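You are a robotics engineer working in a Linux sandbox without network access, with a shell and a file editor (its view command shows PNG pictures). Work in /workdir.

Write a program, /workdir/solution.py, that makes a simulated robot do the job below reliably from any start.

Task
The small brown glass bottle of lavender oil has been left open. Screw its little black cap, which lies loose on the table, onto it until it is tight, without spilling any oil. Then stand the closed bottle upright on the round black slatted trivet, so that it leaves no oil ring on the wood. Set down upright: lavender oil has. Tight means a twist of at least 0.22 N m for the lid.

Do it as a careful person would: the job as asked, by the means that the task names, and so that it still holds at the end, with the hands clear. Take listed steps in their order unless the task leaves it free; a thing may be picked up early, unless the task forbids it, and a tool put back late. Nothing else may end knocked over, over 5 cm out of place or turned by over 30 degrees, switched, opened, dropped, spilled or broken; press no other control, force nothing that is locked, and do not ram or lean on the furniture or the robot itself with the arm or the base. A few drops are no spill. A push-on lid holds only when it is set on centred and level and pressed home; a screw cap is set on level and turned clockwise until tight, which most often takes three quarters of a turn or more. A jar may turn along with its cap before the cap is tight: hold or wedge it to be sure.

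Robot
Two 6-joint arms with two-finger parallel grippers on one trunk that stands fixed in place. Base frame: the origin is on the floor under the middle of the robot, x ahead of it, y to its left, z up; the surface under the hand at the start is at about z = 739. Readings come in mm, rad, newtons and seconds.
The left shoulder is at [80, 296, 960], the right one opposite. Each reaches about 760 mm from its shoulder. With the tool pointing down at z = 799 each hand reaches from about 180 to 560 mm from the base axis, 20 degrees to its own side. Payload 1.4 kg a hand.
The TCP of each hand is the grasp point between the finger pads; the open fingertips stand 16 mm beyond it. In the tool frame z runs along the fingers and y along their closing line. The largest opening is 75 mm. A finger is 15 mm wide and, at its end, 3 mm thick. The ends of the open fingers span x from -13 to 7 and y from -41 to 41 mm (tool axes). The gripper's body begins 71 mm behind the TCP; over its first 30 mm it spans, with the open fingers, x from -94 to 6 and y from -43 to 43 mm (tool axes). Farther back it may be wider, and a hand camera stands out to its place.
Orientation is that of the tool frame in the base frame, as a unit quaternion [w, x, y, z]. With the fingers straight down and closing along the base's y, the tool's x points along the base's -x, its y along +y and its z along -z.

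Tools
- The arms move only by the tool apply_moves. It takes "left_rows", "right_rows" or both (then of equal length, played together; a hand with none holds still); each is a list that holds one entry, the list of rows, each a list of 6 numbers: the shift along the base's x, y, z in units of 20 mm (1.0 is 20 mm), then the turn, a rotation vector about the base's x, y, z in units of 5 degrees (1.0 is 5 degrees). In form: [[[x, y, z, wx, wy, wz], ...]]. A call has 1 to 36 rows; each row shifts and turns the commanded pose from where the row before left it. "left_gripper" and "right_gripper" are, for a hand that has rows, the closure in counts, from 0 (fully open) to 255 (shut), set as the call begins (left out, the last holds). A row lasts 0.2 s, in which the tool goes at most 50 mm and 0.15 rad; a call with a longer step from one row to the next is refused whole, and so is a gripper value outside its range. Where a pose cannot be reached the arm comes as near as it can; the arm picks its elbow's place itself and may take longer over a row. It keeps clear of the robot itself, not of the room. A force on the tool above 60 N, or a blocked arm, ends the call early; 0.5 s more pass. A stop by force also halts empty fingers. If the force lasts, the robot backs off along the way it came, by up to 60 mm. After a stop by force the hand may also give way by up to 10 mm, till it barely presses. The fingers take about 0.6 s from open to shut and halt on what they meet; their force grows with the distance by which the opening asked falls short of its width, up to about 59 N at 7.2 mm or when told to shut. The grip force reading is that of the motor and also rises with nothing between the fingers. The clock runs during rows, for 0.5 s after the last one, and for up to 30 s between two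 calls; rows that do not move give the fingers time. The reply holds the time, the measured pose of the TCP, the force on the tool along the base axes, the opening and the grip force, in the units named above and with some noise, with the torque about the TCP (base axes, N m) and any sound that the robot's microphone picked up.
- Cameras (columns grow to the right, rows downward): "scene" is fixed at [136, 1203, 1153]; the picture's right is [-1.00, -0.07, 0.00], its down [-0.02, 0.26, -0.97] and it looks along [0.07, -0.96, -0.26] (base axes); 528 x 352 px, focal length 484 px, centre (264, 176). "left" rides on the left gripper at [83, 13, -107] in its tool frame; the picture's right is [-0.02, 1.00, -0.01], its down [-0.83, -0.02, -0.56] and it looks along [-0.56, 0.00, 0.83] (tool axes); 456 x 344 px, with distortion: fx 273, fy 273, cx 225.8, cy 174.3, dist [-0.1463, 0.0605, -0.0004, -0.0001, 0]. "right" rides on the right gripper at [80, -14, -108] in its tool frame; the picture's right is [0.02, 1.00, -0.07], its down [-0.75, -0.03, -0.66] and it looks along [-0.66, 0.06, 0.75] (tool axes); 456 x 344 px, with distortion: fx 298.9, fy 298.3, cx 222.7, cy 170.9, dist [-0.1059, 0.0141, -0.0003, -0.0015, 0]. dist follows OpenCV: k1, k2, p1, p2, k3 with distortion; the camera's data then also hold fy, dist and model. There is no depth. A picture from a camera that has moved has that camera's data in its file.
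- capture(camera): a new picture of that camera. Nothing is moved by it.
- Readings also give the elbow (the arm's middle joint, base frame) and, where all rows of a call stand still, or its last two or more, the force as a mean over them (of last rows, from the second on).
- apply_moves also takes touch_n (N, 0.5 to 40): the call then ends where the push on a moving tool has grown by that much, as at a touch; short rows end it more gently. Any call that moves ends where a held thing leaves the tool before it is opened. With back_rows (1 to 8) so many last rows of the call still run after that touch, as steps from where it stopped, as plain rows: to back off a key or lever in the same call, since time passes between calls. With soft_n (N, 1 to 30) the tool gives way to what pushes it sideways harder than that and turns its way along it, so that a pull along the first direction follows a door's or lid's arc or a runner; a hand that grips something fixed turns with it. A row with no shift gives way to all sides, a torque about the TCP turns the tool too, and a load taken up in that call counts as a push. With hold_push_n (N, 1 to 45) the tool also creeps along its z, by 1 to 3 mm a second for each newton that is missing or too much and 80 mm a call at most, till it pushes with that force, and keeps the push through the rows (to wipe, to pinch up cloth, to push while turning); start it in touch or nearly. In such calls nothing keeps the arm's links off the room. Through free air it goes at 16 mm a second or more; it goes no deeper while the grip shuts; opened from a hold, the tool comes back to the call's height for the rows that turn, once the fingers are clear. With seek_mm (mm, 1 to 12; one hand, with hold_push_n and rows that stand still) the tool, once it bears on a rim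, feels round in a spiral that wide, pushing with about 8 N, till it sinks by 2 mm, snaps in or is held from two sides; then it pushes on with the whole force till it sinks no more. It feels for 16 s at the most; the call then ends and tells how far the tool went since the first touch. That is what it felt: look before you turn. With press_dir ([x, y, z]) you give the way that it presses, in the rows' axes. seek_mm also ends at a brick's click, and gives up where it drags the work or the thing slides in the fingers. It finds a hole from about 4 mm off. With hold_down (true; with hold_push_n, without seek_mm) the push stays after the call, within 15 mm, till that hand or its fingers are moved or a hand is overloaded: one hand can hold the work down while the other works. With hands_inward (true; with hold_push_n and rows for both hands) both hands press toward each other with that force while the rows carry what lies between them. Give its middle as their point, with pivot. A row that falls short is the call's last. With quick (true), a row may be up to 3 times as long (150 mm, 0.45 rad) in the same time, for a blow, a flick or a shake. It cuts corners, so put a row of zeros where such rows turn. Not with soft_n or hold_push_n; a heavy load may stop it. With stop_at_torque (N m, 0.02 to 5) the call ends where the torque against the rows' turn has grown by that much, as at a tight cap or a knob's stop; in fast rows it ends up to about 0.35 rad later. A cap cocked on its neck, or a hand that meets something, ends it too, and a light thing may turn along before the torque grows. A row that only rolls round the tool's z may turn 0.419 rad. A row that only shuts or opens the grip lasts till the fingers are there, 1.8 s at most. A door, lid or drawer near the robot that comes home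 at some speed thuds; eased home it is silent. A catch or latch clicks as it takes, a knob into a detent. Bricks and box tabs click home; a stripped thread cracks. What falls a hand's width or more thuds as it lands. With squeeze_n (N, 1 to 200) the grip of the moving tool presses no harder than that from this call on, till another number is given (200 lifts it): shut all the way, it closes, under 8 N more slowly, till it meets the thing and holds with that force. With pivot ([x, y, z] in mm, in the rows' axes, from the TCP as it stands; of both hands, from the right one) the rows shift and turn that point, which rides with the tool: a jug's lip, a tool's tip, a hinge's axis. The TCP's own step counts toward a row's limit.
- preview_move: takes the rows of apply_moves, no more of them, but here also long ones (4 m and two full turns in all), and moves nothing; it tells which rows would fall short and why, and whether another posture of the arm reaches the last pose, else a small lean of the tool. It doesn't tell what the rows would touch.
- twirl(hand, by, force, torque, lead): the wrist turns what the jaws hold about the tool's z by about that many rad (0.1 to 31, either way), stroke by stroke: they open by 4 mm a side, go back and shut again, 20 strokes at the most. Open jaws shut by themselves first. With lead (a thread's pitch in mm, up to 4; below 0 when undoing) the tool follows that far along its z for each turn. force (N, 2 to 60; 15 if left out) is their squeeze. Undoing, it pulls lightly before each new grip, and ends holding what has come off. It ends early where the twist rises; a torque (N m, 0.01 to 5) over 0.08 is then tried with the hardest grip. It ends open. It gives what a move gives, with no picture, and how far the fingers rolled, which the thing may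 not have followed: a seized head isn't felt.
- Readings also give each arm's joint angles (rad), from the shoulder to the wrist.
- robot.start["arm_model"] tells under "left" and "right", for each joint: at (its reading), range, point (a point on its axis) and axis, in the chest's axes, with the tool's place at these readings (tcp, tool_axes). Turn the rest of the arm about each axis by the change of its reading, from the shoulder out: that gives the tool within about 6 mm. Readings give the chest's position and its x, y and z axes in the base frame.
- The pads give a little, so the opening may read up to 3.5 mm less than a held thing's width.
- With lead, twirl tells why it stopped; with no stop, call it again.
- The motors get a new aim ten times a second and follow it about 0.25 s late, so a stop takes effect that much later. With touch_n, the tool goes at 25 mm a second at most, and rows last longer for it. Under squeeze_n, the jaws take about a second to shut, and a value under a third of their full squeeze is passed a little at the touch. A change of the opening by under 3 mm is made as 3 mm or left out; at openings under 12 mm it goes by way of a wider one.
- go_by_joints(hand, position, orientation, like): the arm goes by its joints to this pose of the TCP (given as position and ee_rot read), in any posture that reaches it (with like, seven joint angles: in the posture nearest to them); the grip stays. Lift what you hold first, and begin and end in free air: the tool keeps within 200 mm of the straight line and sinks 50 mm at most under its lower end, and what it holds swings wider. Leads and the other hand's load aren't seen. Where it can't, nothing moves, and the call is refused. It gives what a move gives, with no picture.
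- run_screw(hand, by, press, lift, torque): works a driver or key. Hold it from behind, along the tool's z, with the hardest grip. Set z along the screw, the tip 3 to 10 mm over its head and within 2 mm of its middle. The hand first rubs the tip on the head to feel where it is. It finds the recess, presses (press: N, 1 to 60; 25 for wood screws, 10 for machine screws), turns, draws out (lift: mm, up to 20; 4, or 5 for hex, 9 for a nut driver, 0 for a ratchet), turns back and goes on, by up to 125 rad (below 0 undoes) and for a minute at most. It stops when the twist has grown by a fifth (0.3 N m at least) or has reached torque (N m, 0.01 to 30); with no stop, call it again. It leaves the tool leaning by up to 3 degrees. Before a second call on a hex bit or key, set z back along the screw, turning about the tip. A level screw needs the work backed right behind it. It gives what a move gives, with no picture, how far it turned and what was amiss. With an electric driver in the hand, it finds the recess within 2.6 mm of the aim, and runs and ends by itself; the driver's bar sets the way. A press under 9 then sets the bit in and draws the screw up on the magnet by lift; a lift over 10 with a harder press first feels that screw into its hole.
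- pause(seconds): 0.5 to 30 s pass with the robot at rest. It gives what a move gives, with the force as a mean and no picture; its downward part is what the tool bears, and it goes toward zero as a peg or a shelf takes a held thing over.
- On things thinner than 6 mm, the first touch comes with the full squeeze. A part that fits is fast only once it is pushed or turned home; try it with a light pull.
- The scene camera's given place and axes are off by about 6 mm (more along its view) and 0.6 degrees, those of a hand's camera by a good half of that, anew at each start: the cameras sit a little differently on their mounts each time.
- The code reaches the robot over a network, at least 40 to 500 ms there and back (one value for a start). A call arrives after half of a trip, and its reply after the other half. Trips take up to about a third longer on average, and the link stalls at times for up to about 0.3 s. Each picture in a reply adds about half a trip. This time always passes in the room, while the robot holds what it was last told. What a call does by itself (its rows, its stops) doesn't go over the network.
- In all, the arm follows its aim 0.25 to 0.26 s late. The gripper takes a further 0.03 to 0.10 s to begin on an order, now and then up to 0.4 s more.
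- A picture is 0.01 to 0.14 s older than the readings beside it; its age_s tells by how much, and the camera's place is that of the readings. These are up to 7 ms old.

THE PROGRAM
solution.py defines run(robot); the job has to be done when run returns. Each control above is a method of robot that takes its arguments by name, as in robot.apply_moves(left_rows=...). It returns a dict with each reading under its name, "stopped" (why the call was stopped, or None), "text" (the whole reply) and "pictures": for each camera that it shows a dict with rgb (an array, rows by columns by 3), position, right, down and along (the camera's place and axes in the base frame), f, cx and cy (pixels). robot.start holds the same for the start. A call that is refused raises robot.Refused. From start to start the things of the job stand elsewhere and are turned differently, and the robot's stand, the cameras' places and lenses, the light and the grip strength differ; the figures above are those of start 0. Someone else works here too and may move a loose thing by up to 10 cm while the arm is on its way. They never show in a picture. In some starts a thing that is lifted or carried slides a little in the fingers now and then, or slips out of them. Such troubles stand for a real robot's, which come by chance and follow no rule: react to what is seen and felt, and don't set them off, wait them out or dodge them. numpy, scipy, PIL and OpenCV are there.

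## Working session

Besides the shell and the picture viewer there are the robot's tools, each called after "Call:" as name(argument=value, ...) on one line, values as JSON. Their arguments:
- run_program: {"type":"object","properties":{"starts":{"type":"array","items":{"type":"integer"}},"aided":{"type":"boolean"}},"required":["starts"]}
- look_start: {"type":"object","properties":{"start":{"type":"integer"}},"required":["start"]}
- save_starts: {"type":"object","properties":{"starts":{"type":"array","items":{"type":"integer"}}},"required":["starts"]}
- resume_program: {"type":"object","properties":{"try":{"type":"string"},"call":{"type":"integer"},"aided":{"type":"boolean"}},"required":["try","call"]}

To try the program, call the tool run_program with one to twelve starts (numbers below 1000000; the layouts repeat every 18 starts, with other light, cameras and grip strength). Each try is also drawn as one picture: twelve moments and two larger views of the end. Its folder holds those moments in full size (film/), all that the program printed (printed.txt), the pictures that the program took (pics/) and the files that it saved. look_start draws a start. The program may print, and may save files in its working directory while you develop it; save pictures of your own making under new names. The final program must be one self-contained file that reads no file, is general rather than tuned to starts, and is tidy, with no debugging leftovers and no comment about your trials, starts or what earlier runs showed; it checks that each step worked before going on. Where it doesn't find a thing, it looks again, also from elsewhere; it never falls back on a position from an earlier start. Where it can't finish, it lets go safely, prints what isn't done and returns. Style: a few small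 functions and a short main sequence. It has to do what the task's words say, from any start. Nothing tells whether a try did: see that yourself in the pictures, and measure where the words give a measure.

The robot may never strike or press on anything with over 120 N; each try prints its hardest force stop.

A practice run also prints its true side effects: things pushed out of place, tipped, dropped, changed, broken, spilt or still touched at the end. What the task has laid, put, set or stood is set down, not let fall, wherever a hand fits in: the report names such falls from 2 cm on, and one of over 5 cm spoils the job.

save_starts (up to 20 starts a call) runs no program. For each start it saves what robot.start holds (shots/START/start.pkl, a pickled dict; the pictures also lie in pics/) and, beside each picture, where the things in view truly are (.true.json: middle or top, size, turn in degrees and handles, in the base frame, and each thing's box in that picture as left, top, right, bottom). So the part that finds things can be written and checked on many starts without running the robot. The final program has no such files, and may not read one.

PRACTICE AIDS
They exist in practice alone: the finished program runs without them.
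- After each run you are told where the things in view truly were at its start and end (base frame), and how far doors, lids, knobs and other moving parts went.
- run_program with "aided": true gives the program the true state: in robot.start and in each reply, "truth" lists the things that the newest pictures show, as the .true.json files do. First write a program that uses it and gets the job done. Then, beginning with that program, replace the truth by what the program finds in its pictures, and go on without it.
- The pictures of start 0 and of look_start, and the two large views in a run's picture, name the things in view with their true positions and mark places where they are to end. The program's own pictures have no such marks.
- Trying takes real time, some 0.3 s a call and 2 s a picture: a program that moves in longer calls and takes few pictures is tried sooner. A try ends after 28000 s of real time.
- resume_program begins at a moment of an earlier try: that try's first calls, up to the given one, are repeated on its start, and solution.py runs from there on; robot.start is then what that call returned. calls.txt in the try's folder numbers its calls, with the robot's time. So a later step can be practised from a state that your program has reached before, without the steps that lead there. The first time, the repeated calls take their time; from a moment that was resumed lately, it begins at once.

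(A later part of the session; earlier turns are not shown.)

Call:
run_program(starts=[3014,3015,3016,3017,3018,3019,3020,3021,3022])

```text
start 3014: the program ran to its end; ended at 786 s after 291 calls; force stops 0; side effects: none; picture: runs/039_start3014/film.png
truly, at the start (base frame, mm): lavender oil bottle middle [269.0, -189.0, 788.0], turned 64.0 degrees; trivet top [267.0, 156.0, 765.0], turned -20.0 degrees; trivet middle [267.0, 156.0, 756.0], turned -20.0 degrees; wooden spoon middle [505.0, -411.0, 910.0], turned -152.0 degrees; lid middle [229.0, -135.0, 757.0], turned 91.0 degrees; small cooking pot middle [461.0, -412.0, 859.0], turned 84.0 degrees; double hot plate cord middle [522.0, -181.0, 757.0]; double hot plate plug middle [576.0, -69.0, 800.0], turned -6.0 degrees; double hot plate middle [464.0, -555.0, 781.0], turned 91.0 degrees
truly, at the end (base frame, mm): lavender oil bottle middle [260.0, 152.0, 805.0], turned 95.0 degrees; trivet top [267.0, 156.0, 765.0], turned -20.0 degrees; wooden spoon middle [505.0, -411.0, 910.0], turned -152.0 degrees; small cooking pot middle [461.0, -412.0, 859.0], turned 84.0 degrees; lid middle [260.0, 152.0, 839.0], turned -132.0 degrees; trivet middle [267.0, 156.0, 756.0], turned -20.0 degrees; double hot plate cord middle [522.0, -181.0, 757.0]; double hot plate middle [464.0, -555.0, 781.0], turned 91.0 degrees; double hot plate plug middle [576.0, -69.0, 800.0], turned -6.0 degrees; wooden spoon middle [497.0, -676.0, 910.0], turned -158.0 degrees; wide cooking pot middle [466.0, -698.0, 859.0], turned 84.0 degrees
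The cap is tight: 0.51 N m after 278 degrees.
Done: the bottle is closed tight and stands on the trivet.

start 3015: the program ran to its end; ended at 774 s after 286 calls; force stops 0; side effects: none; picture: runs/039_start3015/film.png
truly, at the start (base frame, mm): lavender oil bottle middle [445.0, -83.0, 784.0], turned 50.0 degrees; trivet top [253.0, 311.0, 762.0], turned 136.0 degrees; glass water bottle middle [215.0, -553.0, 888.0], turned 22.0 degrees; spray button middle [362.0, -634.0, 836.0], slid to -0.0 (shut 0.0, open 5.0); spray bottle middle [362.0, -634.0, 786.0], turned 81.0 degrees; trivet middle [253.0, 311.0, 753.0], turned 136.0 degrees; wooden spoon middle [537.0, -288.0, 906.0], turned -143.0 degrees; glass jar middle [290.0, -708.0, 809.0], turned 42.0 degrees; small cooking pot middle [494.0, -296.0, 855.0], turned 93.0 degrees; double hot plate middle [519.0, -437.0, 777.0], turned 100.0 degrees; wide cooking pot middle [545.0, -578.0, 855.0], turned 93.0 degrees; lid middle [215.0, -56.0, 753.0], turned 33.0 degrees; double hot plate plug middle [552.0, 61.0, 796.0], turned 3.0 degrees; jar lid middle [495.0, 434.0, 865.0], turned 58.0 degrees; table spoon middle [452.0, -735.0, 751.0], turned -179.0 degrees; plant oils leaflet middle [-49.0, -404.0, 744.0], its own corners [[38.0, -514.0, 745.0], [71.0, -332.0, 744.0], [-136.0, -295.0, 744.0], [-169.0, -477.0, 744.0]], 100% lying open
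truly, at the end (base frame, mm): lavender oil bottle middle [245.0, 301.0, 802.0], turned 129.0 degrees; trivet top [253.0, 311.0, 762.0], turned 136.0 degrees; lid middle [245.0, 301.0, 837.0], turned -178.0 degrees; wooden spoon middle [537.0, -288.0, 906.0], turned -143.0 degrees; small cooking pot middle [494.0, -296.0, 855.0], turned 93.0 degrees; trivet middle [253.0, 311.0, 753.0], turned 136.0 degrees; screw cap middle [215.0, -553.0, 1027.0], turned 22.0 degrees; jam jar middle [495.0, 434.0, 805.0], turned 58.0 degrees; glass water bottle middle [215.0, -553.0, 888.0], turned 22.0 degrees; double hot plate middle [519.0, -437.0, 777.0], turned 100.0 degrees; wooden spoon middle [572.0, -550.0, 906.0], turned -149.0 degrees; wide cooking pot middle [545.0, -578.0, 855.0], turned 93.0 degrees; spray bottle middle [362.0, -634.0, 786.0], turned 81.0 degrees; double hot plate plug middle [552.0, 61.0, 796.0], turned 3.0 degrees; double hot plate cord middle [517.0, -58.0, 753.0]; left heat knob middle [655.0, -492.0, 773.0], turned to 0.0 degrees (shut 0.0, open 130.0)
truly, parts that move: spray button slides from 0 (shut) to 5 (open) mm: -0 at the start, -0 to -0 on the way, -0 at the end; right heat knob turns from 0 (shut) to 130 (open) degrees: 0 at the start, 0 to 0 on the way, 0 at the end; left heat knob turns from 0 (shut) to 130 (open) degrees: 0 at the start, 0 to 0 on the way, 0 at the end
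The cap is tight: 0.56 N m after 268 degrees.
Done: the bottle is closed tight and stands on the trivet.

start 3016: the program ran to its end; ended at 837 s after 292 calls; force stops 0; side effects: none; picture: runs/039_start3016/film.png
truly, at the start (base frame, mm): lavender oil bottle middle [291.0, -144.0, 780.0], turned 30.0 degrees; trivet top [193.0, 169.0, 758.0], turned -77.0 degrees; lid middle [232.0, -87.0, 749.0], turned 154.0 degrees; trivet middle [193.0, 169.0, 749.0], turned -77.0 degrees; wooden spoon middle [570.0, -288.0, 902.0], turned -140.0 degrees; small cooking pot middle [527.0, -299.0, 851.0], turned 96.0 degrees; double hot plate plug middle [565.0, 62.0, 792.0], turned 6.0 degrees; double hot plate cord middle [537.0, -59.0, 749.0]; screw cap middle [264.0, -564.0, 1022.0], turned 68.0 degrees; glass water bottle middle [264.0, -564.0, 884.0], turned 68.0 degrees; double hot plate middle [561.0, -438.0, 773.0], turned 104.0 degrees
truly, at the end (base frame, mm): lavender oil bottle middle [183.0, 169.0, 798.0], turned 52.0 degrees; trivet top [193.0, 169.0, 758.0], turned -77.0 degrees; wooden spoon middle [570.0, -288.0, 902.0], turned -140.0 degrees; screw cap middle [264.0, -564.0, 1022.0], turned 68.0 degrees; small cooking pot middle [527.0, -299.0, 851.0], turned 96.0 degrees; lid middle [183.0, 169.0, 833.0], turned -75.0 degrees; glass water bottle middle [264.0, -564.0, 884.0], turned 68.0 degrees; trivet middle [193.0, 169.0, 749.0], turned -77.0 degrees; double hot plate middle [561.0, -438.0, 773.0], turned 104.0 degrees; wooden spoon middle [619.0, -548.0, 902.0], turned -146.0 degrees; spray bottle middle [419.0, -645.0, 782.0], turned 36.0 degrees; wide cooking pot middle [594.0, -577.0, 851.0], turned 96.0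 degrees; double hot plate plug middle [565.0, 62.0, 792.0], turned 6.0 degrees; double hot plate cord middle [537.0, -59.0, 749.0]; plant oils leaflet middle [-9.0, -438.0, 740.0], its own corners [[84.0, -542.0, 740.0], [107.0, -358.0, 740.0], [-102.0, -333.0, 740.0], [-124.0, -517.0, 740.0]], 100% lying open
The cap is tight: 0.45 N m after 268 degrees.
Done: the bottle is closed tight and stands on the trivet.

start 3017: the program ran to its end; ended at 794 s after 290 calls; force stops 0; side effects: none; picture: runs/039_start3017/film.png
truly, at the start (base frame, mm): lavender oil bottle middle [269.0, -192.0, 787.0], turned 100.0 degrees; trivet top [318.0, 157.0, 765.0], turned -83.0 degrees; wooden spoon middle [527.0, -366.0, 909.0], turned -146.0 degrees; small cooking pot middle [483.0, -372.0, 858.0], turned 90.0 degrees; trivet middle [318.0, 157.0, 756.0], turned -83.0 degrees; lid middle [213.0, -122.0, 756.0], turned 134.0 degrees; double hot plate cord middle [519.0, -135.0, 756.0]; double hot plate plug middle [559.0, -18.0, 799.0], turned 0.0 degrees; double hot plate middle [502.0, -514.0, 780.0], turned 97.0 degrees; wooden spoon middle [549.0, -630.0, 909.0], turned -152.0 degrees; jar lid middle [536.0, 370.0, 868.0], turned 41.0 degrees
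truly, at the end (base frame, mm): lavender oil bottle middle [315.0, 153.0, 805.0], turned 142.0 degrees; trivet top [318.0, 157.0, 765.0], turned -83.0 degrees; wooden spoon middle [527.0, -366.0, 909.0], turned -146.0 degrees; small cooking pot middle [483.0, -372.0, 858.0], turned 90.0 degrees; lid middle [315.0, 153.0, 839.0], turned -127.0 degrees; trivet middle [318.0, 157.0, 756.0], turned -83.0 degrees; jam jar middle [536.0, 370.0, 808.0], turned 41.0 degrees; double hot plate middle [502.0, -514.0, 780.0], turned 97.0 degrees; double hot plate cord middle [519.0, -135.0, 756.0]; wooden spoon middle [549.0, -630.0, 909.0], turned -152.0 degrees; double hot plate plug middle [559.0, -18.0, 799.0], turned 0.0 degrees; wide cooking pot middle [521.0, -656.0, 858.0], turned 90.0 degrees
truly, parts that move: right heat knob turns from 0 (shut) to 130 (open) degrees: 0 at the start, 0 to 0 on the way, 0 at the end
The cap is tight: 0.49 N m after 272 degrees.
Done: the bottle is closed tight and stands on the trivet.

start 3018: the program ran to its end; ended at 776 s after 293 calls; force stops 0; side effects: none; picture: runs/039_start3018/film.png
truly, at the start (base frame, mm): lavender oil bottle middle [461.0, -97.0, 777.0], turned 154.0 degrees; trivet top [271.0, 132.0, 755.0], turned -4.0 degrees; trivet middle [271.0, 132.0, 746.0], turned -4.0 degrees; lid middle [217.0, -97.0, 746.0], turned 73.0 degrees; wooden spoon middle [537.0, -327.0, 899.0], turned -146.0 degrees; small cooking pot middle [494.0, -334.0, 849.0], turned 90.0 degrees; double hot plate cord middle [529.0, -97.0, 747.0]; double hot plate plug middle [570.0, 20.0, 789.0], turned 0.0 degrees; jam jar middle [561.0, 359.0, 798.0], turned 108.0 degrees; double hot plate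 middle [512.0, -476.0, 770.0], turned 97.0 degrees; glass water bottle middle [219.0, -572.0, 882.0], turned 4.0 degrees
truly, at the end (base frame, mm): lavender oil bottle middle [274.0, 142.0, 795.0], turned -154.0 degrees; trivet top [271.0, 132.0, 755.0], turned -4.0 degrees; wooden spoon middle [537.0, -327.0, 899.0], turned -146.0 degrees; small cooking pot middle [494.0, -334.0, 849.0], turned 90.0 degrees; lid middle [274.0, 142.0, 829.0], turned -152.0 degrees; glass water bottle middle [219.0, -572.0, 882.0], turned 4.0 degrees; trivet middle [271.0, 132.0, 746.0], turned -4.0 degrees; double hot plate middle [512.0, -476.0, 770.0], turned 97.0 degrees; wooden spoon middle [559.0, -592.0, 900.0], turned -152.0 degrees; double hot plate cord middle [529.0, -97.0, 747.0]; wide cooking pot middle [530.0, -617.0, 849.0], turned 90.0 degrees; double hot plate plug middle [570.0, 20.0, 789.0], turned 0.0 degrees
truly, parts that move: right heat knob turns from 0 (shut) to 130 (open) degrees: 0 at the start, 0 to 0 on the way, 0 at the end
The cap is tight: 0.44 N m after 270 degrees.
Done: the bottle is closed tight and stands on the trivet.

start 3019: the program ran to its end; ended at 862 s after 282 calls; force stops 0; side effects: none; picture: runs/039_start3019/film.png
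truly, at the start (base frame, mm): lavender oil bottle middle [384.0, 64.0, 783.0], turned -7.0 degrees; trivet top [228.0, 362.0, 760.0], turned 151.0 degrees; glass water bottle middle [260.0, -571.0, 887.0], turned 2.0 degrees; wooden spoon middle [573.0, -316.0, 905.0], turned -143.0 degrees; trivet middle [228.0, 362.0, 751.0], turned 151.0 degrees; small cooking pot middle [530.0, -325.0, 854.0], turned 93.0 degrees; spray button middle [413.0, -657.0, 835.0], slid to -0.0 (shut 0.0, open 5.0); jar lid middle [520.0, 465.0, 864.0], turned 111.0 degrees; double hot plate middle [557.0, -465.0, 776.0], turned 101.0 degrees; spray bottle middle [413.0, -657.0, 785.0], turned 36.0 degrees; wooden spoon middle [610.0, -578.0, 905.0], turned -148.0 degrees; jam jar middle [520.0, 465.0, 804.0], turned 111.0 degrees; lid middle [246.0, -108.0, 752.0], turned 87.0 degrees; wide cooking pot middle [583.0, -606.0, 854.0], turned 93.0 degrees; double hot plate plug middle [585.0, 33.0, 795.0], turned 3.0 degrees; plant oils leaflet middle [-12.0, -438.0, 743.0], its own corners [[76.0, -547.0, 744.0], [107.0, -364.0, 743.0], [-100.0, -329.0, 743.0], [-131.0, -511.0, 743.0]], 100% lying open
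truly, at the end (base frame, mm): lavender oil bottle middle [234.0, 370.0, 800.0], turned 53.0 degrees; trivet top [228.0, 362.0, 760.0], turned 151.0 degrees; lid middle [234.0, 370.0, 834.0], turned -97.0 degrees; wooden spoon middle [573.0, -316.0, 905.0], turned -143.0 degrees; small cooking pot middle [530.0, -325.0, 854.0], turned 93.0 degrees; trivet middle [228.0, 362.0, 751.0], turned 151.0 degrees; jam jar middle [520.0, 465.0, 804.0], turned 111.0 degrees; double hot plate middle [557.0, -465.0, 776.0], turned 101.0 degrees; wooden spoon middle [610.0, -578.0, 905.0], turned -148.0 degrees; spray bottle middle [413.0, -657.0, 785.0], turned 36.0 degrees; double hot plate cord middle [551.0, -86.0, 752.0]; wide cooking pot middle [583.0, -606.0, 854.0], turned 93.0 degrees; double hot plate plug middle [585.0, 33.0, 795.0], turned 3.0 degrees; plant oils leaflet middle [-12.0, -438.0, 743.0], its own corners [[76.0, -547.0, 744.0], [107.0, -364.0, 743.0], [-100.0, -329.0, 743.0], [-131.0, -511.0, 743.0]], 100% lying open
truly, parts that move: spray button slides from 0 (shut) to 5 (open) mm: -0 at the start, -0 to -0 on the way, -0 at the end
The cap is tight: 0.50 N m after 270 degrees.
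Done: the bottle is closed tight and stands on the trivet.

start 3020: the program ran to its end; ended at 719 s after 277 calls; force stops 0; side effects: none; picture: runs/039_start3020/film.png
truly, at the start (base frame, mm): lavender oil bottle middle [489.0, -94.0, 784.0], turned -171.0 degrees; trivet top [432.0, 211.0, 763.0], turned -54.0 degrees; trivet middle [432.0, 211.0, 753.0], turned -54.0 degrees; lid middle [271.0, -23.0, 753.0], turned 99.0 degrees; wooden spoon middle [579.0, -277.0, 906.0], turned -146.0 degrees; small cooking pot middle [536.0, -283.0, 855.0], turned 90.0 degrees; screw cap middle [257.0, -503.0, 1026.0], turned -22.0 degrees; glass water bottle middle [257.0, -503.0, 888.0], turned -22.0 degrees; double hot plate plug middle [613.0, 71.0, 796.0], turned 0.0 degrees; double hot plate cord middle [572.0, -46.0, 753.0]; double hot plate middle [554.0, -425.0, 777.0], turned 97.0 degrees; jar lid middle [574.0, 457.0, 865.0], turned 87.0 degrees; plant oils leaflet middle [-12.0, -362.0, 744.0], its own corners [[69.0, -476.0, 744.0], [111.0, -296.0, 744.0], [-93.0, -248.0, 744.0], [-135.0, -428.0, 744.0]], 100% lying open
truly, at the end (base frame, mm): lavender oil bottle middle [428.0, 206.0, 803.0], turned -123.0 degrees; trivet top [432.0, 211.0, 763.0], turned -54.0 degrees; lid middle [428.0, 206.0, 838.0], turned -132.0 degrees; wooden spoon middle [579.0, -277.0, 906.0], turned -146.0 degrees; glass water bottle middle [257.0, -503.0, 888.0], turned -22.0 degrees; small cooking pot middle [536.0, -283.0, 855.0], turned 90.0 degrees; trivet middle [432.0, 211.0, 753.0], turned -54.0 degrees; jar lid middle [574.0, 457.0, 865.0], turned 87.0 degrees; double hot plate middle [554.0, -425.0, 777.0], turned 97.0 degrees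; jam jar middle [574.0, 457.0, 805.0], turned 87.0 degrees; wooden spoon middle [600.0, -541.0, 906.0], turned -152.0 degrees; wide cooking pot middle [572.0, -567.0, 855.0], turned 90.0 degrees; plant oils leaflet middle [-12.0, -362.0, 744.0], its own corners [[69.0, -476.0, 744.0], [111.0, -296.0, 744.0], [-93.0, -248.0, 744.0], [-135.0, -428.0, 744.0]], 100% lying open; double hot plate plug middle [613.0, 71.0, 796.0], turned 0.0 degrees; double hot plate cord middle [572.0, -46.0, 753.0]
truly, parts that move: spray button slides from 0 (shut) to 5 (open) mm: -0 at the start, -0 to -0 on the way, -0 at the end
The cap is tight: 0.51 N m after 290 degrees.
Done: the bottle is closed tight and stands on the trivet.

start 3021: the program ran to its end; ended at 725 s after 277 calls; force stops 0; side effects: none; picture: runs/039_start3021/film.png
truly, at the start (base frame, mm): lavender oil bottle middle [246.0, -173.0, 782.0], turned -131.0 degrees; trivet top [296.0, 212.0, 761.0], turned -52.0 degrees; wooden spoon middle [549.0, -354.0, 904.0], turned -146.0 degrees; trivet middle [296.0, 212.0, 752.0], turned -52.0 degrees; lid middle [232.0, -111.0, 751.0], turned 103.0 degrees; small cooking pot middle [506.0, -361.0, 853.0], turned 90.0 degrees; double hot plate cord middle [539.0, -124.0, 751.0]; double hot plate plug middle [579.0, -6.0, 794.0], turned 0.0 degrees; screw cap middle [213.0, -598.0, 1025.0], turned 4.0 degrees; double hot plate middle [526.0, -503.0, 775.0], turned 98.0 degrees; glass water bottle middle [213.0, -598.0, 886.0], turned 4.0 degrees; jar lid middle [524.0, 388.0, 863.0], turned 150.0 degrees
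truly, at the end (base frame, mm): lavender oil bottle middle [286.0, 209.0, 801.0], turned -90.0 degrees; trivet top [296.0, 212.0, 761.0], turned -52.0 degrees; lid middle [286.0, 209.0, 836.0], turned -130.0 degrees; wooden spoon middle [549.0, -354.0, 904.0], turned -146.0 degrees; small cooking pot middle [506.0, -361.0, 853.0], turned 90.0 degrees; jar lid middle [524.0, 388.0, 863.0], turned 150.0 degrees; trivet middle [296.0, 212.0, 752.0], turned -52.0 degrees; jam jar middle [524.0, 388.0, 803.0], turned 150.0 degrees; screw cap middle [213.0, -598.0, 1025.0], turned 4.0 degrees; glass water bottle middle [213.0, -598.0, 886.0], turned 4.0 degrees; double hot plate middle [526.0, -503.0, 775.0], turned 98.0 degrees; double hot plate cord middle [539.0, -124.0, 751.0]; wooden spoon middle [574.0, -618.0, 904.0], turned -151.0 degrees; wide cooking pot middle [546.0, -644.0, 853.0], turned 90.0 degrees; spray bottle middle [364.0, -680.0, 784.0], turned 20.0 degrees; glass jar middle [283.0, -713.0, 807.0], turned 24.0 degrees
The cap is tight: 0.43 N m after 272 degrees.
Done: the bottle is closed tight and stands on the trivet.

start 3022: the program ran to its end; ended at 757 s after 296 calls; force stops 0; side effects: none; picture: runs/039_start3022/film.png
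truly, at the start (base frame, mm): lavender oil bottle middle [398.0, -172.0, 782.0], turned 152.0 degrees; trivet top [286.0, 156.0, 760.0], turned -61.0 degrees; lid middle [259.0, -122.0, 751.0], turned 143.0 degrees; trivet middle [286.0, 156.0, 751.0], turned -61.0 degrees; wooden spoon middle [539.0, -403.0, 904.0], turned -153.0 degrees; small cooking pot middle [495.0, -404.0, 853.0], turned 83.0 degrees; double hot plate cord middle [559.0, -173.0, 751.0]; double hot plate plug middle [613.0, -61.0, 794.0], turned -7.0 degrees; double hot plate middle [497.0, -547.0, 775.0], turned 91.0 degrees; glass water bottle middle [193.0, -614.0, 886.0], turned 61.0 degrees
truly, at the end (base frame, mm): lavender oil bottle middle [280.0, 155.0, 800.0], turned -165.0 degrees; trivet top [286.0, 156.0, 760.0], turned -61.0 degrees; wooden spoon middle [539.0, -403.0, 904.0], turned -153.0 degrees; lid middle [280.0, 155.0, 834.0], turned -66.0 degrees; small cooking pot middle [495.0, -404.0, 853.0], turned 83.0 degrees; trivet middle [286.0, 156.0, 751.0], turned -61.0 degrees; glass water bottle middle [193.0, -614.0, 886.0], turned 61.0 degrees; double hot plate middle [497.0, -547.0, 775.0], turned 91.0 degrees; double hot plate cord middle [559.0, -173.0, 751.0]; wooden spoon middle [529.0, -668.0, 904.0], turned -159.0 degrees; double hot plate plug middle [613.0, -61.0, 794.0], turned -7.0 degrees; wide cooking pot middle [498.0, -690.0, 853.0], turned 83.0 degrees
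The cap is tight: 0.46 N m after 270 degrees.
Done: the bottle is closed tight and stands on the trivet.
```

```bash
cd /workdir && md5sum solution.py && wc -l solution.py && ls
```

```text
11c9546ab78453d5c943047647d8e587  solution.py
1031 solution.py
dev
pics
runs
shots
solution.py
src
start0
v
```

Call:
run_program(starts=[3006,3007,3008,3009,3010,3011,3012,3013,3023])

```text
start 3006: the program ran to its end; ended at 782 s after 295 calls; force stops 0; side effects: none; picture: runs/040_start3006/film.png
truly, at the start (base frame, mm): lavender oil bottle middle [383.0, 52.0, 779.0], turned -113.0 degrees; trivet top [304.0, 320.0, 757.0], turned 153.0 degrees; screw cap middle [239.0, -581.0, 1021.0], turned 15.0 degrees; glass water bottle middle [239.0, -581.0, 883.0], turned 15.0 degrees; trivet middle [304.0, 320.0, 748.0], turned 153.0 degrees; jar lid middle [513.0, 401.0, 860.0], turned 37.0 degrees; wooden spoon middle [550.0, -311.0, 901.0], turned -141.0 degrees; small cooking pot middle [507.0, -321.0, 850.0], turned 95.0 degrees; jam jar middle [513.0, 401.0, 800.0], turned 37.0 degrees; double hot plate middle [539.0, -461.0, 772.0], turned 103.0 degrees; spray bottle middle [401.0, -657.0, 781.0], turned 38.0 degrees; wooden spoon middle [596.0, -572.0, 901.0], turned -147.0 degrees; wide cooking pot middle [570.0, -600.0, 850.0], turned 95.0 degrees; double hot plate plug middle [550.0, 39.0, 791.0], turned 5.0 degrees; glass jar middle [321.0, -741.0, 804.0], turned 45.0 degrees; lid middle [222.0, -106.0, 748.0], turned 125.0 degrees
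truly, at the end (base frame, mm): lavender oil bottle middle [308.0, 328.0, 797.0], turned -70.0 degrees; trivet top [304.0, 320.0, 757.0], turned 153.0 degrees; lid middle [308.0, 328.0, 832.0], turned -167.0 degrees; wooden spoon middle [550.0, -311.0, 901.0], turned -141.0 degrees; small cooking pot middle [507.0, -321.0, 850.0], turned 95.0 degrees; jar lid middle [513.0, 401.0, 860.0], turned 37.0 degrees; trivet middle [304.0, 320.0, 748.0], turned 153.0 degrees; screw cap middle [239.0, -581.0, 1021.0], turned 15.0 degrees; jam jar middle [513.0, 401.0, 800.0], turned 37.0 degrees; glass water bottle middle [239.0, -581.0, 883.0], turned 15.0 degrees; double hot plate middle [539.0, -461.0, 772.0], turned 103.0 degrees; wooden spoon middle [596.0, -572.0, 901.0], turned -147.0 degrees; double hot plate cord middle [521.0, -82.0, 748.0]; wide cooking pot middle [570.0, -600.0, 850.0], turned 95.0 degrees; spray bottle middle [401.0, -657.0, 781.0], turned 38.0 degrees; double hot plate plug middle [550.0, 39.0, 791.0], turned 5.0 degrees
truly, parts that move: right heat knob turns from 0 (shut) to 130 (open) degrees: 0 at the start, 0 to 0 on the way, 0 at the end; spray button slides from 0 (shut) to 5 (open) mm: -0 at the start, -0 to -0 on the way, -0 at the end
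The cap is tight: 0.62 N m after 272 degrees.
Done: the bottle is closed tight and stands on the trivet.

start 3007: the program ran to its end; ended at 754 s after 275 calls; force stops 0; side effects: none; picture: runs/040_start3007/film.png
truly, at the start (base frame, mm): lavender oil bottle middle [447.0, -167.0, 774.0], turned -109.0 degrees; trivet top [305.0, 232.0, 753.0], turned 168.0 degrees; wooden spoon middle [502.0, -349.0, 897.0], turned -149.0 degrees; small cooking pot middle [459.0, -353.0, 846.0], turned 87.0 degrees; lid middle [199.0, -78.0, 743.0], turned 130.0 degrees; trivet middle [305.0, 232.0, 744.0], turned 168.0 degrees; double hot plate cord middle [507.0, -118.0, 744.0]; double hot plate plug middle [554.0, -3.0, 787.0], turned -3.0 degrees; double hot plate middle [469.0, -495.0, 767.0], turned 94.0 degrees; screw cap middle [159.0, -570.0, 1017.0], turned 69.0 degrees; glass water bottle middle [159.0, -570.0, 879.0], turned 69.0 degrees; wooden spoon middle [510.0, -614.0, 897.0], turned -155.0 degrees; jar lid middle [550.0, 366.0, 855.0], turned 87.0 degrees
truly, at the end (base frame, mm): lavender oil bottle middle [305.0, 222.0, 793.0], turned -43.0 degrees; trivet top [305.0, 232.0, 753.0], turned 168.0 degrees; wooden spoon middle [502.0, -349.0, 897.0], turned -149.0 degrees; lid middle [305.0, 222.0, 828.0], turned -109.0 degrees; small cooking pot middle [459.0, -353.0, 846.0], turned 87.0 degrees; trivet middle [305.0, 232.0, 744.0], turned 168.0 degrees; jar lid middle [550.0, 366.0, 855.0], turned 87.0 degrees; screw cap middle [159.0, -570.0, 1017.0], turned 69.0 degrees; jam jar middle [550.0, 366.0, 796.0], turned 87.0 degrees; double hot plate middle [469.0, -495.0, 767.0], turned 94.0 degrees; glass water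 bottle middle [159.0, -570.0, 879.0], turned 69.0 degrees; wooden spoon middle [510.0, -614.0, 897.0], turned -155.0 degrees; double hot plate cord middle [507.0, -118.0, 744.0]; wide cooking pot middle [480.0, -638.0, 846.0], turned 87.0 degrees; spray bottle middle [305.0, -658.0, 776.0], turned 57.0 degrees; double hot plate plug middle [554.0, -3.0, 787.0], turned -3.0 degrees
The cap is tight: 0.53 N m after 270 degrees.
Done: the bottle is closed tight and stands on the trivet.

start 3008: the program ran to its end; ended at 638 s after 244 calls; force stops 0; side effects: none; picture: runs/040_start3008/film.png
truly, at the start (base frame, mm): lavender oil bottle middle [338.0, -101.0, 784.0], turned -12.0 degrees; trivet top [250.0, 135.0, 763.0], turned 146.0 degrees; trivet middle [250.0, 135.0, 754.0], turned 146.0 degrees; lid middle [218.0, -104.0, 753.0], turned 140.0 degrees; wooden spoon middle [531.0, -345.0, 906.0], turned -148.0 degrees; small cooking pot middle [488.0, -350.0, 856.0], turned 88.0 degrees; double hot plate cord middle [531.0, -115.0, 753.0]; double hot plate plug middle [576.0, 1.0, 796.0], turned -2.0 degrees; screw cap middle [194.0, -574.0, 1027.0], turned 57.0 degrees; jar lid middle [564.0, 353.0, 865.0], turned 51.0 degrees; glass water bottle middle [194.0, -574.0, 888.0], turned 57.0 degrees
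truly, at the end (base frame, mm): lavender oil bottle middle [242.0, 124.0, 803.0], turned 5.0 degrees; trivet top [250.0, 135.0, 763.0], turned 146.0 degrees; wooden spoon middle [531.0, -345.0, 906.0], turned -148.0 degrees; small cooking pot middle [488.0, -350.0, 856.0], turned 88.0 degrees; lid middle [242.0, 124.0, 838.0], turned -74.0 degrees; jar lid middle [564.0, 353.0, 865.0], turned 51.0 degrees; screw cap middle [194.0, -574.0, 1027.0], turned 57.0 degrees; jam jar middle [564.0, 353.0, 805.0], turned 51.0 degrees; trivet middle [250.0, 135.0, 754.0], turned 146.0 degrees; glass water bottle middle [194.0, -574.0, 888.0], turned 57.0 degrees; double hot plate middle [501.0, -493.0, 777.0], turned 95.0 degrees; wooden spoon middle [544.0, -610.0, 906.0], turned -154.0 degrees; double hot plate cord middle [531.0, -115.0, 753.0]; wide cooking pot middle [515.0, -635.0, 856.0], turned 88.0 degrees; double hot plate plug middle [576.0, 1.0, 796.0], turned -2.0 degrees
truly, parts that move: spray button slides from 0 (shut) to 5 (open) mm: -0 at the start, -0 to -0 on the way, -0 at the end
The cap is tight: 0.43 N m after 268 degrees.
Done: the bottle is closed tight and stands on the trivet.

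start 3009: the program ran to its end; ended at 819 s after 291 calls; force stops 0; side effects: none; picture: runs/040_start3009/film.png
truly, at the start (base frame, mm): lavender oil bottle middle [392.0, -47.0, 776.0], turned -150.0 degrees; trivet top [301.0, 231.0, 754.0], turned -135.0 degrees; trivet middle [301.0, 231.0, 745.0], turned -135.0 degrees; lid middle [251.0, -67.0, 745.0], turned 63.0 degrees; wooden spoon middle [598.0, -272.0, 899.0], turned -139.0 degrees; small cooking pot middle [555.0, -283.0, 848.0], turned 97.0 degrees; double hot plate plug middle [588.0, 77.0, 789.0], turned 7.0 degrees; double hot plate cord middle [562.0, -44.0, 746.0]; jar lid middle [516.0, 508.0, 857.0], turned 44.0 degrees; glass water bottle middle [295.0, -558.0, 881.0], turned 17.0 degrees
truly, at the end (base frame, mm): lavender oil bottle middle [295.0, 238.0, 794.0], turned -115.0 degrees; trivet top [301.0, 231.0, 754.0], turned -135.0 degrees; lid middle [295.0, 238.0, 829.0], turned -156.0 degrees; trivet middle [301.0, 231.0, 745.0], turned -135.0 degrees; wooden spoon middle [598.0, -272.0, 899.0], turned -139.0 degrees; small cooking pot middle [555.0, -283.0, 848.0], turned 97.0 degrees; glass water bottle middle [295.0, -558.0, 881.0], turned 17.0 degrees; jar lid middle [516.0, 508.0, 857.0], turned 44.0 degrees; jam jar middle [516.0, 508.0, 798.0], turned 44.0 degrees; double hot plate middle [591.0, -422.0, 769.0], turned 104.0 degrees; spray button middle [456.0, -633.0, 828.0], slid to -0.0 (shut 0.0, open 5.0); wooden spoon middle [651.0, -531.0, 899.0], turned -145.0 degrees; spray bottle middle [456.0, -633.0, 778.0], turned 45.0 degrees; double hot plate plug middle [588.0, 77.0, 789.0], turned 7.0 degrees; wide cooking pot middle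 [626.0, -560.0, 848.0], turned 97.0 degrees; plant oils leaflet middle [22.0, -430.0, 737.0], its own corners [[116.0, -533.0, 737.0], [136.0, -349.0, 736.0], [-73.0, -327.0, 737.0], [-93.0, -510.0, 737.0]], 100% lying open
truly, parts that move: spray button slides from 0 (shut) to 5 (open) mm: -0 at the start, -0 to -0 on the way, -0 at the end
The cap is tight: 0.61 N m after 270 degrees.
Done: the bottle is closed tight and stands on the trivet.

start 3010: the program ran to its end; ended at 693 s after 265 calls; force stops 0; side effects: none; picture: runs/040_start3010/film.png
truly, at the start (base frame, mm): lavender oil bottle middle [271.0, -174.0, 782.0], turned 107.0 degrees; trivet top [269.0, 107.0, 760.0], turned -160.0 degrees; trivet middle [269.0, 107.0, 751.0], turned -160.0 degrees; lid middle [216.0, -161.0, 751.0], turned 74.0 degrees; wooden spoon middle [519.0, -428.0, 905.0], turned -150.0 degrees; small cooking pot middle [475.0, -431.0, 854.0], turned 86.0 degrees; double hot plate cord middle [526.0, -197.0, 752.0]; double hot plate plug middle [575.0, -83.0, 795.0], turned -4.0 degrees; double hot plate middle [484.0, -574.0, 775.0], turned 94.0 degrees; jar lid middle [574.0, 303.0, 863.0], turned 136.0 degrees
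truly, at the end (base frame, mm): lavender oil bottle middle [268.0, 120.0, 800.0], turned 136.0 degrees; trivet top [269.0, 107.0, 760.0], turned -160.0 degrees; wooden spoon middle [519.0, -428.0, 905.0], turned -150.0 degrees; small cooking pot middle [475.0, -431.0, 854.0], turned 86.0 degrees; lid middle [268.0, 120.0, 835.0], turned -173.0 degrees; jam jar middle [574.0, 303.0, 804.0], turned 136.0 degrees; trivet middle [269.0, 107.0, 751.0], turned -160.0 degrees; double hot plate cord middle [526.0, -197.0, 752.0]; double hot plate middle [484.0, -574.0, 775.0], turned 94.0 degrees; double hot plate plug middle [575.0, -83.0, 795.0], turned -4.0 degrees; wooden spoon middle [523.0, -693.0, 905.0], turned -156.0 degrees
The cap is tight: 0.53 N m after 272 degrees.
Done: the bottle is closed tight and stands on the trivet.

start 3011: the program ran to its end; ended at 734 s after 273 calls; force stops 0; side effects: none; picture: runs/040_start3011/film.png
truly, at the start (base frame, mm): lavender oil bottle middle [300.0, -108.0, 785.0], turned -105.0 degrees; trivet top [243.0, 265.0, 763.0], turned 176.0 degrees; lid middle [249.0, -115.0, 754.0], turned 133.0 degrees; trivet middle [243.0, 265.0, 754.0], turned 176.0 degrees; wooden spoon middle [586.0, -331.0, 908.0], turned -142.0 degrees; small cooking pot middle [543.0, -341.0, 857.0], turned 94.0 degrees; double hot plate cord middle [562.0, -102.0, 755.0]; jar lid middle [537.0, 357.0, 866.0], turned 82.0 degrees; double hot plate plug middle [595.0, 18.0, 798.0], turned 4.0 degrees; jam jar middle [537.0, 357.0, 807.0], turned 82.0 degrees; screw cap middle [289.0, -599.0, 1028.0], turned 9.0 degrees; glass water bottle middle [289.0, -599.0, 890.0], turned 9.0 degrees; double hot plate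 middle [572.0, -481.0, 778.0], turned 101.0 degrees; right heat knob middle [677.0, -379.0, 774.0], turned to 0.0 degrees (shut 0.0, open 130.0)
truly, at the end (base frame, mm): lavender oil bottle middle [245.0, 257.0, 803.0], turned -52.0 degrees; trivet top [243.0, 265.0, 763.0], turned 176.0 degrees; lid middle [245.0, 257.0, 837.0], turned -71.0 degrees; wooden spoon middle [586.0, -331.0, 908.0], turned -142.0 degrees; trivet middle [243.0, 265.0, 754.0], turned 176.0 degrees; small cooking pot middle [543.0, -341.0, 857.0], turned 94.0 degrees; jam jar middle [537.0, 357.0, 807.0], turned 82.0 degrees; glass water bottle middle [289.0, -599.0, 890.0], turned 9.0 degrees; double hot plate middle [572.0, -481.0, 778.0], turned 101.0 degrees; double hot plate cord middle [562.0, -102.0, 755.0]; wooden spoon middle [626.0, -593.0, 908.0], turned -148.0 degrees; right heat knob middle [677.0, -379.0, 774.0], turned to 0.0 degrees (shut 0.0, open 130.0); spray bottle middle [424.0, -666.0, 787.0], turned 25.0 degrees; wide cooking pot middle [600.0, -621.0, 857.0], turned 94.0 degrees
truly, parts that move: right heat knob turns from 0 (shut) to 130 (open) degrees: 0 at the start, 0 to 0 on the way, 0 at the end
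The cap is tight: 0.57 N m after 270 degrees.
Done: the bottle is closed tight and stands on the trivet.

start 3012: the program ran to its end; ended at 739 s after 284 calls; force stops 0; side effects: none; picture: runs/040_start3012/film.png
truly, at the start (base frame, mm): lavender oil bottle middle [421.0, -175.0, 787.0], turned -89.0 degrees; trivet top [262.0, 76.0, 766.0], turned 116.0 degrees; wooden spoon middle [524.0, -373.0, 909.0], turned -146.0 degrees; small cooking pot middle [480.0, -379.0, 859.0], turned 90.0 degrees; trivet middle [262.0, 76.0, 757.0], turned 116.0 degrees; lid middle [216.0, -141.0, 756.0], turned 61.0 degrees; double hot plate middle [498.0, -521.0, 780.0], turned 97.0 degrees; double hot plate cord middle [517.0, -143.0, 756.0]; double hot plate plug middle [559.0, -26.0, 799.0], turned 0.0 degrees; wooden spoon middle [544.0, -637.0, 909.0], turned -152.0 degrees; wide cooking pot middle [515.0, -663.0, 859.0], turned 90.0 degrees; spray bottle middle [343.0, -709.0, 789.0], turned -3.0 degrees; left heat knob middle [630.0, -584.0, 776.0], turned to 0.0 degrees (shut 0.0, open 130.0)
truly, at the end (base frame, mm): lavender oil bottle middle [255.0, 73.0, 806.0], turned -38.0 degrees; trivet top [262.0, 76.0, 766.0], turned 116.0 degrees; wooden spoon middle [524.0, -373.0, 909.0], turned -146.0 degrees; small cooking pot middle [480.0, -379.0, 859.0], turned 90.0 degrees; lid middle [255.0, 73.0, 841.0], turned 166.0 degrees; double hot plate middle [498.0, -521.0, 780.0], turned 97.0 degrees; glass water bottle middle [205.0, -611.0, 891.0], turned 73.0 degrees; trivet middle [262.0, 76.0, 757.0], turned 116.0 degrees; double hot plate cord middle [517.0, -143.0, 756.0]; wooden spoon middle [544.0, -637.0, 909.0],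 turned -152.0 degrees; double hot plate plug middle [559.0, -26.0, 799.0], turned 0.0 degrees; wide cooking pot middle [515.0, -663.0, 859.0], turned 90.0 degrees
truly, parts that move: left heat knob turns from 0 (shut) to 130 (open) degrees: 0 at the start, 0 to 0 on the way, 0 at the end; right heat knob turns from 0 (shut) to 130 (open) degrees: 0 at the start, 0 to 0 on the way, 0 at the end
The cap is tight: 0.44 N m after 268 degrees.
Done: the bottle is closed tight and stands on the trivet.

start 3013: the program ran to its end; ended at 806 s after 291 calls; force stops 0; side effects: none; picture: runs/040_start3013/film.png
truly, at the start (base frame, mm): lavender oil bottle middle [344.0, -199.0, 783.0], turned 133.0 degrees; trivet top [312.0, 45.0, 762.0], turned -82.0 degrees; trivet middle [312.0, 45.0, 752.0], turned -82.0 degrees; lid middle [264.0, -117.0, 752.0], turned 49.0 degrees; wooden spoon middle [579.0, -352.0, 905.0], turned -146.0 degrees; small cooking pot middle [535.0, -359.0, 854.0], turned 90.0 degrees; glass water bottle middle [245.0, -578.0, 887.0], turned 66.0 degrees; double hot plate plug middle [614.0, -5.0, 795.0], turned 0.0 degrees; double hot plate cord middle [572.0, -122.0, 752.0]; double hot plate middle [553.0, -501.0, 776.0], turned 97.0 degrees; plant oils leaflet middle [-13.0, -436.0, 743.0], its own corners [[68.0, -551.0, 743.0], [111.0, -371.0, 743.0], [-93.0, -322.0, 743.0], [-136.0, -502.0, 743.0]], 100% lying open
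truly, at the end (base frame, mm): lavender oil bottle middle [325.0, 49.0, 802.0], turned 165.0 degrees; trivet top [312.0, 45.0, 762.0], turned -82.0 degrees; wooden spoon middle [579.0, -352.0, 905.0], turned -146.0 degrees; small cooking pot middle [535.0, -359.0, 854.0], turned 90.0 degrees; lid middle [325.0, 49.0, 836.0], turned -155.0 degrees; trivet middle [312.0, 45.0, 752.0], turned -82.0 degrees; double hot plate middle [553.0, -501.0, 776.0], turned 97.0 degrees; double hot plate cord middle [572.0, -122.0, 752.0]; wooden spoon middle [599.0, -617.0, 905.0], turned -152.0 degrees; wide cooking pot middle [570.0, -643.0, 854.0], turned 90.0 degrees; plant oils leaflet middle [-13.0, -436.0, 743.0], its own corners [[68.0, -551.0, 743.0], [111.0, -371.0, 743.0], [-93.0, -322.0, 743.0], [-136.0, -502.0, 743.0]], 100% lying open
truly, parts that move: spray button slides from 0 (shut) to 5 (open) mm: -0 at the start, -0 to -0 on the way, -0 at the end
The cap is tight: 0.45 N m after 278 degrees.
Done: the bottle is closed tight and stands on the trivet.

start 3023: the program ran to its end; ended at 1298 s after 434 calls; force stops 0; side effects: none; picture: runs/040_start3023/film.png
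truly, at the start (base frame, mm): lavender oil bottle middle [585.0, 78.0, 783.0], turned -174.0 degrees; trivet top [572.0, -341.0, 761.0], turned -37.0 degrees; wooden spoon middle [358.0, 530.0, 906.0], turned 27.0 degrees; wide cooking pot middle [387.0, 555.0, 855.0], turned -92.0 degrees; left heat knob middle [271.0, 479.0, 772.0], turned to 0.0 degrees (shut 0.0, open 130.0); wooden spoon middle [373.0, 266.0, 905.0], turned 32.0 degrees; double hot plate plug middle [330.0, -81.0, 795.0], turned 178.0 degrees; right heat knob middle [287.0, 322.0, 772.0], turned to 0.0 degrees (shut 0.0, open 130.0); double hot plate middle [402.0, 413.0, 776.0], turned -84.0 degrees; small cooking pot middle [416.0, 271.0, 855.0], turned -92.0 degrees; double hot plate cord middle [374.0, 35.0, 753.0]; spray button middle [573.0, 598.0, 835.0], slid to -0.0 (shut 0.0, open 5.0); spray bottle middle [573.0, 598.0, 785.0], turned 158.0 degrees; jar lid middle [325.0, -537.0, 864.0], turned -102.0 degrees; screw cap middle [692.0, 494.0, 1026.0], turned 179.0 degrees; trivet middle [572.0, -341.0, 752.0], turned -37.0 degrees
truly, at the end (base frame, mm): lavender oil bottle middle [567.0, -352.0, 801.0], turned 130.0 degrees; trivet top [572.0, -341.0, 761.0], turned -37.0 degrees; wooden spoon middle [373.0, 266.0, 905.0], turned 32.0 degrees; small cooking pot middle [416.0, 271.0, 855.0], turned -92.0 degrees; jar lid middle [325.0, -537.0, 864.0], turned -102.0 degrees; wooden spoon middle [358.0, 530.0, 906.0], turned 27.0 degrees; double hot plate middle [402.0, 413.0, 776.0], turned -84.0 degrees; lid middle [567.0, -352.0, 835.0], turned 4.0 degrees; wide cooking pot middle [387.0, 555.0, 855.0], turned -92.0 degrees; jam jar middle [325.0, -537.0, 804.0], turned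 -102.0 degrees; double hot plate plug middle [330.0, -81.0, 795.0], turned 178.0 degrees; trivet middle [572.0, -341.0, 752.0], turned -37.0 degrees; double hot plate cord middle [374.0, 35.0, 753.0]; screw cap middle [692.0, 494.0, 1026.0], turned 179.0 degrees; spray button middle [573.0, 598.0, 835.0], slid to -0.0 (shut 0.0, open 5.0); glass water bottle middle [692.0, 494.0, 888.0], turned 179.0 degrees
truly, parts that move: left heat knob turns from 0 (shut) to 130 (open) degrees: 0 at the start, 0 to 0 on the way, 0 at the end; right heat knob turns from 0 (shut) to 130 (open) degrees: 0 at the start, 0 to 0 on the way, 0 at the end; spray button slides from 0 (shut) to 5 (open) mm: -0 at the start, -0 to -0 on the way, -0 at the end
Setback: the left hand stays 17 mm short of its aim.
The cap is tight: 0.70 N m after 270 degrees.
Done: the bottle is closed tight and stands on the trivet.
```

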